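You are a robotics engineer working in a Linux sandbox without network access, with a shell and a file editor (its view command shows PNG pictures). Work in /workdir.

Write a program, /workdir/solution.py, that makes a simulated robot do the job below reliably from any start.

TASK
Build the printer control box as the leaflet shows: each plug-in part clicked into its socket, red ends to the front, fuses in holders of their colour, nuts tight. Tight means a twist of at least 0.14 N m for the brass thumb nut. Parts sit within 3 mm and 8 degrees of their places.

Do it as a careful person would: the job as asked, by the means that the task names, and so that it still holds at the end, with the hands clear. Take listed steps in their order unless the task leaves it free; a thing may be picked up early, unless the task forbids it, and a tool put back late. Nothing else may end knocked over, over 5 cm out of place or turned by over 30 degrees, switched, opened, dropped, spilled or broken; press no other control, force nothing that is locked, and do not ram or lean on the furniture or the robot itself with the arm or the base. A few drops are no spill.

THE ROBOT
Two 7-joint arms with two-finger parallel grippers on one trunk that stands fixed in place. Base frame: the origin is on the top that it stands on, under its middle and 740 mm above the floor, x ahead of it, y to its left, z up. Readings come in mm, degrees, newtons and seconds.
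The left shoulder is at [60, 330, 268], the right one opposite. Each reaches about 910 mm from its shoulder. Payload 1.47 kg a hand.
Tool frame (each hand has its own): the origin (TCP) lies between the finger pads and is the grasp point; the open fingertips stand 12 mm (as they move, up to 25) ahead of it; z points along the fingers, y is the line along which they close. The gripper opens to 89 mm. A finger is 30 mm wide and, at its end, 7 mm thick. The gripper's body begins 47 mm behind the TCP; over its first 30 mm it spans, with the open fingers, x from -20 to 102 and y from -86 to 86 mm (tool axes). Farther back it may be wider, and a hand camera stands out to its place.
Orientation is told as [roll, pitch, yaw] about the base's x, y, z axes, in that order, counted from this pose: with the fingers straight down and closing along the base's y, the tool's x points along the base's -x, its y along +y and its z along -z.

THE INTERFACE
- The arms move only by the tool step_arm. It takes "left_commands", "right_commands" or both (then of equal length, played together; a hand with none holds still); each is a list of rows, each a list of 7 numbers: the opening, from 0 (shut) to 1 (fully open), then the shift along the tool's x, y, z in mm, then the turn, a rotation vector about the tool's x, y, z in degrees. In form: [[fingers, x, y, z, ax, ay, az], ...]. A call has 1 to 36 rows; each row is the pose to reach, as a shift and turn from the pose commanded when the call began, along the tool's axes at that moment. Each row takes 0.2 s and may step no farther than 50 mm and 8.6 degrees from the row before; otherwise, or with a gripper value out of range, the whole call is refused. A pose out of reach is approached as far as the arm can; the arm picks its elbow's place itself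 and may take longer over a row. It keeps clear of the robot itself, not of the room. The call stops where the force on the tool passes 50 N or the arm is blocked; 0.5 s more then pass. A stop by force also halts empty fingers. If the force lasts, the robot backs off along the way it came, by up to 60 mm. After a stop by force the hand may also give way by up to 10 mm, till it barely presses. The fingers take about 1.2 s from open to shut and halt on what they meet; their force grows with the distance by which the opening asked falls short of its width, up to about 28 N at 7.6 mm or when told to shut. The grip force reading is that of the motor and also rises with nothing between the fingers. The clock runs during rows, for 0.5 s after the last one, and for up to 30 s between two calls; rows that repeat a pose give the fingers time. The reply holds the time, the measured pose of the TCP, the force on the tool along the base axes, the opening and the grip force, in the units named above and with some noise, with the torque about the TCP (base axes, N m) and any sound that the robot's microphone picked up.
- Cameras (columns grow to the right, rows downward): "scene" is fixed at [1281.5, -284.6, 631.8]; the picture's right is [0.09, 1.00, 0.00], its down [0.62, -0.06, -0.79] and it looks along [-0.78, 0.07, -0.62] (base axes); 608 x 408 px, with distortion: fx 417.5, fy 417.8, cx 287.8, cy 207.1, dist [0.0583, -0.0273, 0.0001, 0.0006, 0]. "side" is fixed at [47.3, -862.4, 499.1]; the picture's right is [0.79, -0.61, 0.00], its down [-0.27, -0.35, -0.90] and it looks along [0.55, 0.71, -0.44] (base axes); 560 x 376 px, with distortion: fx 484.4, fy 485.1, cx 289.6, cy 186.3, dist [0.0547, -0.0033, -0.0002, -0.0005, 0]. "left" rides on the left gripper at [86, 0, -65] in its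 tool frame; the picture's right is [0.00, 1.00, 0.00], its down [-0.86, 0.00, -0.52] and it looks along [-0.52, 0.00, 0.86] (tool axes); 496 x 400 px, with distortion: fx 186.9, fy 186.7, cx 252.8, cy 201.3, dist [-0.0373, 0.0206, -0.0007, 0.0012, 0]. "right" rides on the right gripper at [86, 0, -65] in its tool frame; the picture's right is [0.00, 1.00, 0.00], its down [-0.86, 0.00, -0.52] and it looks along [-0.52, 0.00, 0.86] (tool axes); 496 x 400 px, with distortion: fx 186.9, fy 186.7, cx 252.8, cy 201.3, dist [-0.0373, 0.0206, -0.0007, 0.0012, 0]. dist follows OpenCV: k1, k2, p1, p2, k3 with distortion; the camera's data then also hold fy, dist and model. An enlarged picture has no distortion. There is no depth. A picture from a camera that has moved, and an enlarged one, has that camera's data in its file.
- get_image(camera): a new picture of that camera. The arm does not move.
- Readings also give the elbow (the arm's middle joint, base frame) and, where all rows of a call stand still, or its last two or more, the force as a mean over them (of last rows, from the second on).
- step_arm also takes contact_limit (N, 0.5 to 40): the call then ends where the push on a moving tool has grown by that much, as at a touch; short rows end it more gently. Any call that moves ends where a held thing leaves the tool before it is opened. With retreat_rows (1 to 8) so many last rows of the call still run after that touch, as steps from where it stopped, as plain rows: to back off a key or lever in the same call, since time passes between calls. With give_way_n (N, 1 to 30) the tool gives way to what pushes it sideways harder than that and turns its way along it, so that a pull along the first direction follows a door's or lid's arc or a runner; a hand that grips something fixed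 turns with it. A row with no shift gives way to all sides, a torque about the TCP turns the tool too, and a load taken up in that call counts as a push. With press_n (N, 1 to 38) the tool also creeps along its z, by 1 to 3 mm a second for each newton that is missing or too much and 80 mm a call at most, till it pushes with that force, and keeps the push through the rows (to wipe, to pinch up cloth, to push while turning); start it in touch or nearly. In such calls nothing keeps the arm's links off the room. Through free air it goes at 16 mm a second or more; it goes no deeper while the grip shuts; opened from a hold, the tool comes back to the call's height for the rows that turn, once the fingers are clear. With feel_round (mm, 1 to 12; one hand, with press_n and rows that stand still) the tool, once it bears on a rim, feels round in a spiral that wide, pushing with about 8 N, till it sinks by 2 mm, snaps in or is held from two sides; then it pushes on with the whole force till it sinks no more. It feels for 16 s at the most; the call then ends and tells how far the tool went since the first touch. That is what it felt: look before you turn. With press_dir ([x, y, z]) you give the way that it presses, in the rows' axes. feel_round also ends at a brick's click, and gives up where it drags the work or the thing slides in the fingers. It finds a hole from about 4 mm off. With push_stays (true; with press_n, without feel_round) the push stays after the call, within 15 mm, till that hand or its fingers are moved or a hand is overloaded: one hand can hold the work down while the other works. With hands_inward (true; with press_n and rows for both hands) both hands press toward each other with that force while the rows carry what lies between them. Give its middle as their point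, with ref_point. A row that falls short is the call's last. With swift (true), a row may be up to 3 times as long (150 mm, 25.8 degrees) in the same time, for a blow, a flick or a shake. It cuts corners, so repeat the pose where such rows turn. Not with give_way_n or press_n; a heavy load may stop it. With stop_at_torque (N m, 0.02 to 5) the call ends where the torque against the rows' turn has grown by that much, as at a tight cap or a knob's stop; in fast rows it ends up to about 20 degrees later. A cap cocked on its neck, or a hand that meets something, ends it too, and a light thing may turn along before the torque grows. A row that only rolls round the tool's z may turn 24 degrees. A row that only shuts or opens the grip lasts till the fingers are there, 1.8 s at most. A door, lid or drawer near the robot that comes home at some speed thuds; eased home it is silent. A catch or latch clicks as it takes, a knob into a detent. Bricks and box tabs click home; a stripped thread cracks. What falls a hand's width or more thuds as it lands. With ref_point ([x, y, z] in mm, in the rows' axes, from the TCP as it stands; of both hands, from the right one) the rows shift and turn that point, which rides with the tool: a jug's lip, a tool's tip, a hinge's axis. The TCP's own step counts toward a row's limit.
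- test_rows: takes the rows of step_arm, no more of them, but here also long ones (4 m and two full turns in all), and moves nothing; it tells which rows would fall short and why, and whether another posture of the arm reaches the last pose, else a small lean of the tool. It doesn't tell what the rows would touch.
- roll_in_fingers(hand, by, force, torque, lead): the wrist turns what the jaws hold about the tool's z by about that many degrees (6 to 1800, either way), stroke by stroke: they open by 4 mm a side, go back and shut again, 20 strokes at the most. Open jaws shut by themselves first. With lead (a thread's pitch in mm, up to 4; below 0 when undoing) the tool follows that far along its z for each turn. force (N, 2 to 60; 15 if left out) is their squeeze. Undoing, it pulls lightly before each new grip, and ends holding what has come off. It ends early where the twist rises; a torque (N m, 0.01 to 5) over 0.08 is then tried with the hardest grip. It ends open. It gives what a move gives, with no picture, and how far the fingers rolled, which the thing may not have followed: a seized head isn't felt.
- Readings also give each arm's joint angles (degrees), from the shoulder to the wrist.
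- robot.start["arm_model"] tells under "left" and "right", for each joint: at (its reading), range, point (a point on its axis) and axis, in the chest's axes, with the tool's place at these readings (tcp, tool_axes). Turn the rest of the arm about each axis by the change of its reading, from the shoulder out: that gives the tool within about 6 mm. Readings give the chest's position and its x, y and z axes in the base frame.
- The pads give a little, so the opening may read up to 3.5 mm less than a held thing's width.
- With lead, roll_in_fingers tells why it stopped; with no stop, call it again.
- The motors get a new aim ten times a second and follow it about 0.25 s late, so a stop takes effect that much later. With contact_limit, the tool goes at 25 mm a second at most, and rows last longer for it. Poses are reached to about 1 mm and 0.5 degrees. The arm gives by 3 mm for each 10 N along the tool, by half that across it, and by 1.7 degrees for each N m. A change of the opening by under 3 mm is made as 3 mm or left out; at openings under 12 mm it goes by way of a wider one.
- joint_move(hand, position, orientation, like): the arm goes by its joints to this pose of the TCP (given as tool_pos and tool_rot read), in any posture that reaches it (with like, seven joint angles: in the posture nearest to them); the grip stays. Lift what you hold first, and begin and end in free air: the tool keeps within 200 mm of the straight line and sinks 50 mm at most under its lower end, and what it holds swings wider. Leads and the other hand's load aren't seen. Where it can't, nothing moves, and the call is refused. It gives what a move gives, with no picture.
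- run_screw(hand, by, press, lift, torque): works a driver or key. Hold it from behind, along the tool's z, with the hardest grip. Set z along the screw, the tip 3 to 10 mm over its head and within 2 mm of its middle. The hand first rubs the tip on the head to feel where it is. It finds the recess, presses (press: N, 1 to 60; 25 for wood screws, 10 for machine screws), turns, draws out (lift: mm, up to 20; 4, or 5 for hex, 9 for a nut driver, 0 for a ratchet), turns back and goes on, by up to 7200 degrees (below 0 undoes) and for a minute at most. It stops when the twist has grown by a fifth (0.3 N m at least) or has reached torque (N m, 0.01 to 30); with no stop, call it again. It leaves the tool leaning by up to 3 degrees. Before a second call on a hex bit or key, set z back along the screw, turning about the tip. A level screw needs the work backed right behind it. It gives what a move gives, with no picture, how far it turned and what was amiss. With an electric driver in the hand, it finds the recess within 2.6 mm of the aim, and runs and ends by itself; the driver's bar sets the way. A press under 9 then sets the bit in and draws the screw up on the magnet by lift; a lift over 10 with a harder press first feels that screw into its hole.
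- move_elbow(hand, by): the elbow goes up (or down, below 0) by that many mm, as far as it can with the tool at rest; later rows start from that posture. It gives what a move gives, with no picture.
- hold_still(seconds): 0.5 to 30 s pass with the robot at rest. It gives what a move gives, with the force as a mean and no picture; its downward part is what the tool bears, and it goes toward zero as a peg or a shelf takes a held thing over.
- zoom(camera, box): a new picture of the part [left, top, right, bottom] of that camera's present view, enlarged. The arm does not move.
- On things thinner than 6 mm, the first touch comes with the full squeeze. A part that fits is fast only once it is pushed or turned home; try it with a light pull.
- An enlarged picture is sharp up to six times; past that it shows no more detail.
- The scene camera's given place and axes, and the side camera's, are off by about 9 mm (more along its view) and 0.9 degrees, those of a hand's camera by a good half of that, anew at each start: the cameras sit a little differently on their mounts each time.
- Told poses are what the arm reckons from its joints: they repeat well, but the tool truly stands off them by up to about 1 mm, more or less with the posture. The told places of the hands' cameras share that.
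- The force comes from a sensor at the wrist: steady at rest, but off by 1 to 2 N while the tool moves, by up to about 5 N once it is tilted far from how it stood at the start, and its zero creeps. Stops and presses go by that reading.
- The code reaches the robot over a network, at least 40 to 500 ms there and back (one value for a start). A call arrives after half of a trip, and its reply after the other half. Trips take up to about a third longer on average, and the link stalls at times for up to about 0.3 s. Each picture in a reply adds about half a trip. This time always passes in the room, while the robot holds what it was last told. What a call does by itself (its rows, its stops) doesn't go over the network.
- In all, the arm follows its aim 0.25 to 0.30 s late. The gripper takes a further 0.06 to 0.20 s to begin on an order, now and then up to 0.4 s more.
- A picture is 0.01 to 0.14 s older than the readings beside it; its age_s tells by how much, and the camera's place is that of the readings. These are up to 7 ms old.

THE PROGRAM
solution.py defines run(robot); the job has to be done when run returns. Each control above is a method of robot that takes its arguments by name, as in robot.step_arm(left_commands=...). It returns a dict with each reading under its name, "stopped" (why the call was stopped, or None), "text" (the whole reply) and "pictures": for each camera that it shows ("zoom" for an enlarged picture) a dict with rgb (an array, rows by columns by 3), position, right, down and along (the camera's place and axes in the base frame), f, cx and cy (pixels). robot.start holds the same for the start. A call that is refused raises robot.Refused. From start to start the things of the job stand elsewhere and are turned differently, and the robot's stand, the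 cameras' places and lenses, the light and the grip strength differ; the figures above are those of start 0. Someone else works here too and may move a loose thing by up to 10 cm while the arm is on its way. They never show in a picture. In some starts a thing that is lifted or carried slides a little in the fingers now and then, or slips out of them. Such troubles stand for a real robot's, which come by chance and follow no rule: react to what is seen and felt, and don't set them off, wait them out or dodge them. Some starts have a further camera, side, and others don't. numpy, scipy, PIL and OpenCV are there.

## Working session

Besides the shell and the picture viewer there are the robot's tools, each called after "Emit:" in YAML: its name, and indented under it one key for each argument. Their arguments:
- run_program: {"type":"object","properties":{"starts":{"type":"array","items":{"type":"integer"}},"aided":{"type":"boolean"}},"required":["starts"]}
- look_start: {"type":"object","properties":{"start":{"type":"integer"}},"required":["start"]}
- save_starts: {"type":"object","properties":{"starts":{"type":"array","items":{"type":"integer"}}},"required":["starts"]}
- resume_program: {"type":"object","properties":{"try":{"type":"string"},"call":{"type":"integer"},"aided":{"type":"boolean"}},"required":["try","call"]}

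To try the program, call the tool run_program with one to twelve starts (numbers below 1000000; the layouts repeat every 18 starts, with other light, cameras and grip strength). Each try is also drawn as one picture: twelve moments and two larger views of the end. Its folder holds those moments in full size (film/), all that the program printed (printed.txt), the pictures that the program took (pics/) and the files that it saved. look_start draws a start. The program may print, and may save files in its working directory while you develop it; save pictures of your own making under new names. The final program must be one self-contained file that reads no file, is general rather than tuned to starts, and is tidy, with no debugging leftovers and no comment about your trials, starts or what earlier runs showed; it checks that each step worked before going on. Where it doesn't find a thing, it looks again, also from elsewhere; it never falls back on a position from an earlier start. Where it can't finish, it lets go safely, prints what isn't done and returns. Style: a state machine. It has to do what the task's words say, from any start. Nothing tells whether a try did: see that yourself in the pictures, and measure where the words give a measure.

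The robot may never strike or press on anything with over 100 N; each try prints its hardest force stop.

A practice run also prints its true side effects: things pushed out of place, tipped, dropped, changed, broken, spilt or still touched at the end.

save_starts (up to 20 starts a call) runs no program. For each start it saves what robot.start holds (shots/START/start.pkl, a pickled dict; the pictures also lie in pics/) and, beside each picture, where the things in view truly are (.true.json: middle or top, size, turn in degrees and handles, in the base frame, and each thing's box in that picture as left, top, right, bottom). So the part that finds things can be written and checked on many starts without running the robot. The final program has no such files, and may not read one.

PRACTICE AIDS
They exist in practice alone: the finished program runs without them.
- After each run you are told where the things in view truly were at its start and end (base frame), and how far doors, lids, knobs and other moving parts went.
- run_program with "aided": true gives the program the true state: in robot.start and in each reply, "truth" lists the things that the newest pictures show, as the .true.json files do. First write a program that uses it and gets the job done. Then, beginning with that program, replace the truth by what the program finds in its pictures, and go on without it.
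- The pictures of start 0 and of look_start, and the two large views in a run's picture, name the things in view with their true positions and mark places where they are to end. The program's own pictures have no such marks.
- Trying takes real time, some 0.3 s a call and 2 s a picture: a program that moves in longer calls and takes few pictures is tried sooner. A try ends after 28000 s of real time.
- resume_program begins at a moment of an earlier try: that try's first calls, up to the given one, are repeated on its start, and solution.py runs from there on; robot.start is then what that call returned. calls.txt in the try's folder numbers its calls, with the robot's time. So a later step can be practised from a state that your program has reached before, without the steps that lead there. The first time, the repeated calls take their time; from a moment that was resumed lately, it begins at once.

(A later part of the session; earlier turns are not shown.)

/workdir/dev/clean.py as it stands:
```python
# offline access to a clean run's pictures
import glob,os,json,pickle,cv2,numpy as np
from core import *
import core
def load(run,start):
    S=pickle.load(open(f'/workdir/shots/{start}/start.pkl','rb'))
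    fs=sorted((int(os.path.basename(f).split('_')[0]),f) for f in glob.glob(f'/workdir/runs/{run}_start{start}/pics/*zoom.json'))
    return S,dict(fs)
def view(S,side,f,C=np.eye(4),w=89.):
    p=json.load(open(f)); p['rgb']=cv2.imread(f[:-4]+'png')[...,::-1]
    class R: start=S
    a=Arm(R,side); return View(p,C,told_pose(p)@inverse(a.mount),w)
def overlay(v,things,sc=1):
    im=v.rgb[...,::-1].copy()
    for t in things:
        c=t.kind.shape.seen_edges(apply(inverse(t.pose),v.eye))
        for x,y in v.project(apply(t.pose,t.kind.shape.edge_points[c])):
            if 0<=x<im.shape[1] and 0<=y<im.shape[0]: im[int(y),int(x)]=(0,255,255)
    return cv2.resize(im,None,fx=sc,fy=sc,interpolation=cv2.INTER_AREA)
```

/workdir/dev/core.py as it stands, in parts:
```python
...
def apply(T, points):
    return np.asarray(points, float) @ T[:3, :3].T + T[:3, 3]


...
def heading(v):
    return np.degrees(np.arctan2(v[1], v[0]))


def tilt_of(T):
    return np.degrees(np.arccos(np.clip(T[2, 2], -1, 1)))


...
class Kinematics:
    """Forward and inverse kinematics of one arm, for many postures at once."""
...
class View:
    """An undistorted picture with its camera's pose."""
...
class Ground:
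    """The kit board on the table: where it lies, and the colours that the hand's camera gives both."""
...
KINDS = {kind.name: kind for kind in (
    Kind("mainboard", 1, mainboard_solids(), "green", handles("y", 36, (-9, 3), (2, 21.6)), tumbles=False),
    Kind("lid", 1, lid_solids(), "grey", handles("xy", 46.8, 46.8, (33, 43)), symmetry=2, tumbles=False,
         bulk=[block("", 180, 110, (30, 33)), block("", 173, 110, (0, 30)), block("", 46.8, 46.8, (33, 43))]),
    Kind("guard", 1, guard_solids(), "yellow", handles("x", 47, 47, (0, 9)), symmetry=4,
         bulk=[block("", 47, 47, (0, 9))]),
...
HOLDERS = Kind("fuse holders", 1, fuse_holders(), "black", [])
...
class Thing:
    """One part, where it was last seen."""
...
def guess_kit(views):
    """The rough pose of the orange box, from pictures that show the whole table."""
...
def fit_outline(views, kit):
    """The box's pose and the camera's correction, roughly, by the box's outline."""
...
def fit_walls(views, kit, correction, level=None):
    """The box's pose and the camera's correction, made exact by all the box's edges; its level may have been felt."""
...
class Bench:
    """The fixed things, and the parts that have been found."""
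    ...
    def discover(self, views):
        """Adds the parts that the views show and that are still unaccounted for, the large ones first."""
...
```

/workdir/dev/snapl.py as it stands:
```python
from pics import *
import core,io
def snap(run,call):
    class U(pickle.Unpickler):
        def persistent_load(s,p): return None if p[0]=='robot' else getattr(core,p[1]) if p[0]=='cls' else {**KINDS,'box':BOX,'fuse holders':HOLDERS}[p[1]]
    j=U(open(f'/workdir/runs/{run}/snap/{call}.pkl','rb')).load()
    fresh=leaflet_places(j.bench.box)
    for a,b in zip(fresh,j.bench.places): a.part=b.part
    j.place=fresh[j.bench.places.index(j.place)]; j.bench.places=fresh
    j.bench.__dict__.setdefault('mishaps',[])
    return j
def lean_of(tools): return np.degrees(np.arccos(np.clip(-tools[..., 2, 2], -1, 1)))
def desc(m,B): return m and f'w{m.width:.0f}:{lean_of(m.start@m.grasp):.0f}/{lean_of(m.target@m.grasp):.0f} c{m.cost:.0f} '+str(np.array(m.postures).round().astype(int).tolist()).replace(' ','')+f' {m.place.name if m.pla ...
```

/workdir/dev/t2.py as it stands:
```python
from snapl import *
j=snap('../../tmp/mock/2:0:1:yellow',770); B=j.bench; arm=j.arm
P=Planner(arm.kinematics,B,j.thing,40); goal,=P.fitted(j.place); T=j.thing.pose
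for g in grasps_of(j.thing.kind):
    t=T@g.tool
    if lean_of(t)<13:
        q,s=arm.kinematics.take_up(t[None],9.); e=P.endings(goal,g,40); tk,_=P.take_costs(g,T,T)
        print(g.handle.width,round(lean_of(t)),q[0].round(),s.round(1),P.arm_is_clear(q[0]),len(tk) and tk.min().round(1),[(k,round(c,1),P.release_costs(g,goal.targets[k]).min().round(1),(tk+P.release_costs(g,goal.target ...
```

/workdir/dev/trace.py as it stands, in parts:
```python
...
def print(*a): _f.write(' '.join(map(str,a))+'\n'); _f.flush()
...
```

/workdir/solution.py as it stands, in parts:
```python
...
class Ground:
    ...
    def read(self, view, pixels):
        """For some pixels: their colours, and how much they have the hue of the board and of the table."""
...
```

```bash
cd /workdir && cat /tmp/t2.py 2>/dev/null | head -30; ls runs/038_start7205/pics | grep json | sort -n | head -70 | tr '\n' ' '
```

```text
from clean import *
import time
S,F=load('033',5402); D=pickle.load(open('/tmp/b5402.pkl','rb')); K,C=D['K'],D['C']
def bench():
    B=Bench(K,[Kinematics(S,h).shoulder for h in('left','right')]); B.ground=D['ground']; B.leaflet=D['leaflet']; B.things=[Thing(KINDS[k],T) for k,T in D['things'] if k!='mainboard']; return B
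ims=[]
for a,b in((112,143),(144,223),(224,311),(312,361)):
    sv=[view(S,'left',F[n],C) for n in F if a<=n<=b]; B=bench(); kind=KINDS['mainboard']
    pts,ch=B.chart(sv,['green'])
    print([(apply(B.to_kit,c).round().tolist(),round(l)) for c,l in B.hunches(pts,ch['green'],kind.shape.radius,8)])
    t=time.time(); n=len(B.things); B.discover(sv); print(round(time.time()-t),[(x.kind.name,round(x.score,2),apply(B.to_kit,x.middle).round(),round(tilt_of(x.pose))) for x in B.things[n:]])
    c=apply(K,(-46,0,45)); 
    for v in B.best_views(sv,c,50)[:2]: ims.append(overlay(v,B.things[n:],.65))
print(apply(inverse(K),[562,283,58]))
cv2.imwrite('/tmp/o.png',np.vstack([np.hstack(ims[:4]),np.hstack(ims[4:8])]))
000_left.json 000_right.json 000_scene.json 000_side.json 005_zoom.json 007_zoom.json 009_zoom.json 012_zoom.json 014_zoom.json 016_zoom.json 030_zoom.json 031_zoom.json 032_zoom.json 033_zoom.json 034_zoom.json 035_zoom.json 036_zoom.json 038_zoom.json 039_zoom.json 040_zoom.json 041_zoom.json 042_zoom.json 043_zoom.json 044_zoom.json 047_zoom.json 048_zoom.json 049_zoom.json 050_zoom.json 051_zoom.json 052_zoom.json 054_zoom.json 055_zoom.json 056_zoom.json 058_zoom.json 059_zoom.json 060_zoom.json 062_zoom.json 063_zoom.json 064_zoom.json 065_zoom.json 066_zoom.json 067_zoom.json 068_zoom.json 071_zoom.json 072_zoom.json 073_zoom.json 074_zoom.json 075_zoom.json 076_zoom.json 077_zoom.json 080_zoom.json 082_zoom.json 086_zoom.json 094_zoom.json 099_zoom.json 100_zoom.json 113_zoom.json 118_zoom.json 121_zoom.json 125_zoom.json 133_zoom.json 137_zoom.json 145_zoom.json 148_zoom.json 151_zoom.json 159_zoom.json 167_zoom.json 168_zoom.json 169_zoom.json 170_zoom.json 
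```

```bash
cd /workdir && cat > dev/rebench.py <<'E'
# rebench.py RUN START side last_survey_call : rebuilds the bench of a clean run from its pictures
from clean import *
import sys
run,start,side,last=sys.argv[1],int(sys.argv[2]),sys.argv[3],int(sys.argv[4])
S,F=load(run,start); ns=sorted(F)
K=guess_kit([View(p) for p in S['pictures'].values()]); bv=[view(S,side,F[n]) for n in ns[:6]]
K,C=fit_walls(bv,*fit_outline(bv,K)); sv=[view(S,side,F[n],C) for n in ns[6:] if n<=last]
K,C=fit_walls(bv+sv,K,C,float(sys.argv[5]))
B=Bench(K,[Kinematics(S,h).shoulder for h in('left','right')]); B.ground=Ground(K,sv); B.discover(sv)
for t in B.things: print(t.kind.name,apply(B.to_kit,t.middle).round(1),round(tilt_of(t.pose)),round(heading((B.to_kit@t.pose)[:3,0])),round(t.score,2))
pickle.dump(dict(K=K,C=C,ground=B.ground,leaflet=B.leaflet,things=[(t.kind.name,t.pose) for t in B.things]),open(f'/tmp/b{start}.pkl','wb'))
E
(dev/py rebench.py 038 7205 left 77 7.3 > /tmp/r5.txt 2>&1 &  ls runs/038_start7203/pics | grep zoom.json | sort -n | head -62 | cut -d_ -f1 | tr '\n' ' '; wait; cat /tmp/r5.txt)
cat > /tmp/t5.py <<'E'
from clean import *
S,F=load('038',7205); D=pickle.load(open('/tmp/b7205.pkl','rb')); K,C=D['K'],D['C']
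ts=[Thing(KINDS[k],T) for k,T in D['things'] if k in('fan','guard','grommet')]+[Thing(HOLDERS,K)]
ims=[overlay(view(S,'left',F[n],C),ts,1) for n in (1119,1200,1231,1171,1181,1266)]
cv2.imwrite('/tmp/o.png',np.vstack([np.hstack(ims[:3]),np.hstack(ims[3:])]))
E
dev/py /tmp/t5.py
```

```text
004 006 009 011 014 016 029 031 032 033 034 035 038 039 040 041 042 043 044 047 048 049 050 051 052 053 056 057 058 059 060 061 062 063 066 067 068 069 070 071 072 075 076 077 078 079 080 083 085 089 097 102 104 116 120 123 126 134 139 140 155 158 mainboard [-205.7  105.    18.3] 0 0 0.7
lid [243.8 105.1  21.8] 0 0 0.97
guard [238.  -86.5   5.7] 0 -136 1.1
fan [ 147.3 -110.9   10.9] 0 -164 1.07
nut [ 17.2 109.    5.9] 3 -174 1.03
nut [ 94.  120.2   5.8] 1 176 1.03
relay [265.6 -28.8   9.2] 88 94 0.95
driver [-162.9  -34.1    8.3] 95 -119 0.89
driver [-225.7 -108.3    8.2] 94 -153 0.87
driver [-338.5  -70.9    8.3] 95 -62 0.85
driver [-113.5  -28.7    7.4] 94 10 0.84
driver [-365.1    4.9    6.2] 95 150 0.62
terminal [-328.5   18.5    5.3] 90 -86 0.99
terminal [-118.5 -127.1    6.6] 91 133 0.94
terminal [-152.3  -65.2   11.6] 1 0 0.84
red fuse [134.4 -64.7  11.7] 1 180 0.73
yellow fuse [183.8 -64.4  12. ] 1 -180 0.89
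wifi [329.3 -29.4  10.6] 2 84 0.59
grommet [  84.2 -110.3   12.6] 0 -153 0.92
grommet [ 50.9 160.   11.6] 0 -51 0.79
```

View /tmp/o.png

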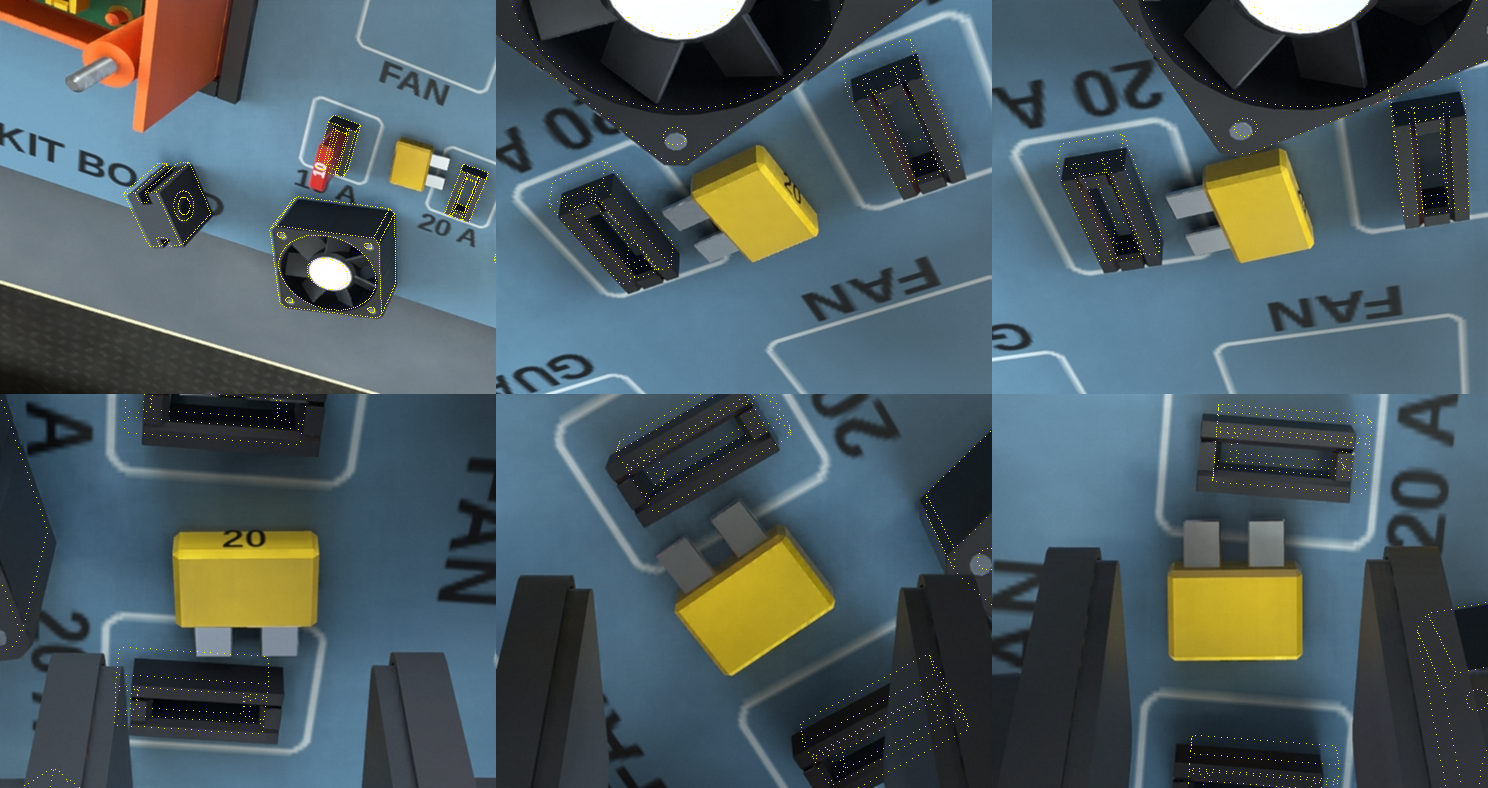

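```bash
cd /workdir && md5sum solution.py runs/038_start7200/solution.py && wc -l solution.py && python3 dev/lint.py; python3 -c "import ast;ast.parse(open('solution.py').read());print('parses')"; grep -nE "open\(|np\.load|pickle|imwrite|imread|truth|\.save" solution.py; grep -niE "trial|earlier run|start [0-9]|debug|TODO" solution.py; sed -n 1,40p solution.py
```

```text
8ca36098af7ead8d4a0c84b18aab180e  solution.py
8ca36098af7ead8d4a0c84b18aab180e  runs/038_start7200/solution.py
2560 solution.py
2561 lines; >120: 0 >130: 0 >140: 0 max 120 triple blanks 0
parses
"""Builds the printer control box in the leaflet's order.

One arm does the work. It finds the box and the parts by fitting their shapes to its hand camera's pictures,
turns each part the right way up, fits it by touch and checks it by ear or by eye. The state machine is Job.
"""
import itertools
import re
from collections import Counter
from contextlib import suppress
from dataclasses import dataclass, field, replace
from functools import cache, cached_property, lru_cache, partial

import cv2
import numpy as np
from scipy import ndimage
from scipy.linalg import block_diag
from scipy.optimize import least_squares
from scipy.spatial import ConvexHull
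from scipy.spatial.transform import Rotation

# ----------------------------------------------------------------------------
# Poses: 4 x 4 matrices, millimetres and degrees
# ----------------------------------------------------------------------------
EX, EY, EZ = np.eye(3)
DOWN = np.diag([-1.0, 1.0, -1.0])  # the tool's axes at roll = pitch = yaw = 0


def turn(axis, degrees):
    return Rotation.from_rotvec(np.asarray(axis, float) * np.radians(degrees)).as_matrix()


def pose(position=(0, 0, 0), axes=None):
    result = np.eye(4)
    result[:3, 3] = position
    if axes is not None:
        result[:3, :3] = axes
    return result


def inverse(T):
```

```bash
cd /workdir && for d in runs/038_*; do echo "== $d"; cat $d/printed.txt | cut -c1-160 | tail -25; done
```

```text
== runs/038_start7200
The control box is built.
== runs/038_start7202
The control box is built.
== runs/038_start7203
driver 5: the arm did not get there: stopped (right hand): the held thing left the tool; the commanded pose is now the measured one
driver 5: no grasp reaches the part
driver 5: the part is not where it was seen
driver 5: the part is not where it was seen
driver 5: the part is not where it was seen
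driver 5: the part is not where it was seen
driver 5: the part is not where it was seen
driver 5: the part is not where it was seen
The control box is built.
== runs/038_start7205
driver 1: the arm did not get there: stopped (left hand): the held thing left the tool; the commanded pose is now the measured one
driver 2: the part is not where it was seen
terminal 2: the arm did not get there: stopped (left hand): the held thing left the tool; the commanded pose is now the measured one
yellow fuse: the part has slipped out of the fingers
yellow fuse: the part has slipped out of the fingers
yellow fuse: the fingers met something 10 mm above their grasp
yellow fuse: the fingers met something 4 mm above their grasp
yellow fuse: the fingers met something 11 mm above their grasp
yellow fuse: the fingers met something 9 mm above their grasp
yellow fuse: the fingers met something 4 mm above their grasp
yellow fuse: the fingers met something 10 mm above their grasp
yellow fuse: the fingers met something 10 mm above their grasp
yellow fuse: the fingers met something 3 mm above their grasp
yellow fuse: the fingers met something 11 mm above their grasp
The control box is built.
== runs/038_start7206
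driver 5: the fingers shut on nothing
The control box is built.
== runs/038_start7208
The control box is built.
== runs/038_start7210
terminal 1: the arm could not come down: stopped in row 1 (right hand): the held thing left the tool; the commanded pose is now the measured one
red fuse: the fingers shut on nothing
The control box is built.
== runs/038_start7212
grommet 2: the part is not where it was seen
The control box is built.
== runs/038_start7213
The control box is built.
== runs/038_start7214
mainboard: the arm did not get there: stopped (right hand): the held thing left the tool; the commanded pose is now the measured one
driver 3: the part is not where it was seen
terminal 3: the fingers shut on nothing
The control box is built.
== runs/038_start7215
driver 5: the arm could not come down: stopped in row 3 (right hand): the held thing left the tool; the commanded pose is now the measured one
The control box is built.
== runs/038_start7217
red fuse: the fingers shut on nothing
red fuse: the part is not seen under the hand
fan: the arm did not get there: stopped (left hand): the held thing left the tool; the commanded pose is now the measured one
guard: joint_move was refused: it found no way there; nothing moved
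guard: joint_move was refused: it found no way there; nothing moved
The control box is built.
```

```bash
cd /workdir && ls runs/038_start7205 | head -20; sed -n 1,40p dev/ends.py; grep -nE "0\.22|TIGHT|PATIENCE" solution.py | head -20
```

```text
calls.txt
film
film.png
pics
printed.txt
solution.py
# ends.py RUN : crops of the last film frame around the box
import sys,glob,cv2,numpy as np
ims=[]
for d in sorted(glob.glob(f'/workdir/runs/{sys.argv[1]}_*')):
    if not glob.glob(d+'/film/*.png'): continue
    im=cv2.imread(sorted(glob.glob(d+'/film/*.png'))[-1]); h=cv2.cvtColor(im,cv2.COLOR_BGR2HSV)
    m=cv2.GaussianBlur((((h[...,0]>4)&(h[...,0]<14))&(h[...,1]>170)&(h[...,2]>60)).astype('f4'),(0,0),12); m[:,:150]=0;m[:130]=0
    y,x=np.unravel_index(m.argmax(),m.shape); c=cv2.resize(cv2.getRectSubPix(im,(190,135),(float(x),float(y-26))),None,fx=1.8,fy=1.8,interpolation=cv2.INTER_CUBIC)
    cv2.putText(c,d.split('start')[1],(4,18),0,.6,(0,255,255),2); ims.append(c)
ims+=[0*ims[0]]*(-len(ims)%4); cv2.imwrite('/tmp/o.png',np.vstack([np.hstack(ims[i:i+4]) for i in range(0,len(ims),4)]))
2126:NUT_TORQUE = 0.22  # N m; tight is 0.14
2146:        if edges < 0.22 or thing.score < FOUND - 0.1:
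2302:PATIENCE = 12  # setbacks that one place may have
2327:                state = partial(self.recover, setback) if self.setbacks[self.place] < PATIENCE else self.finish
```

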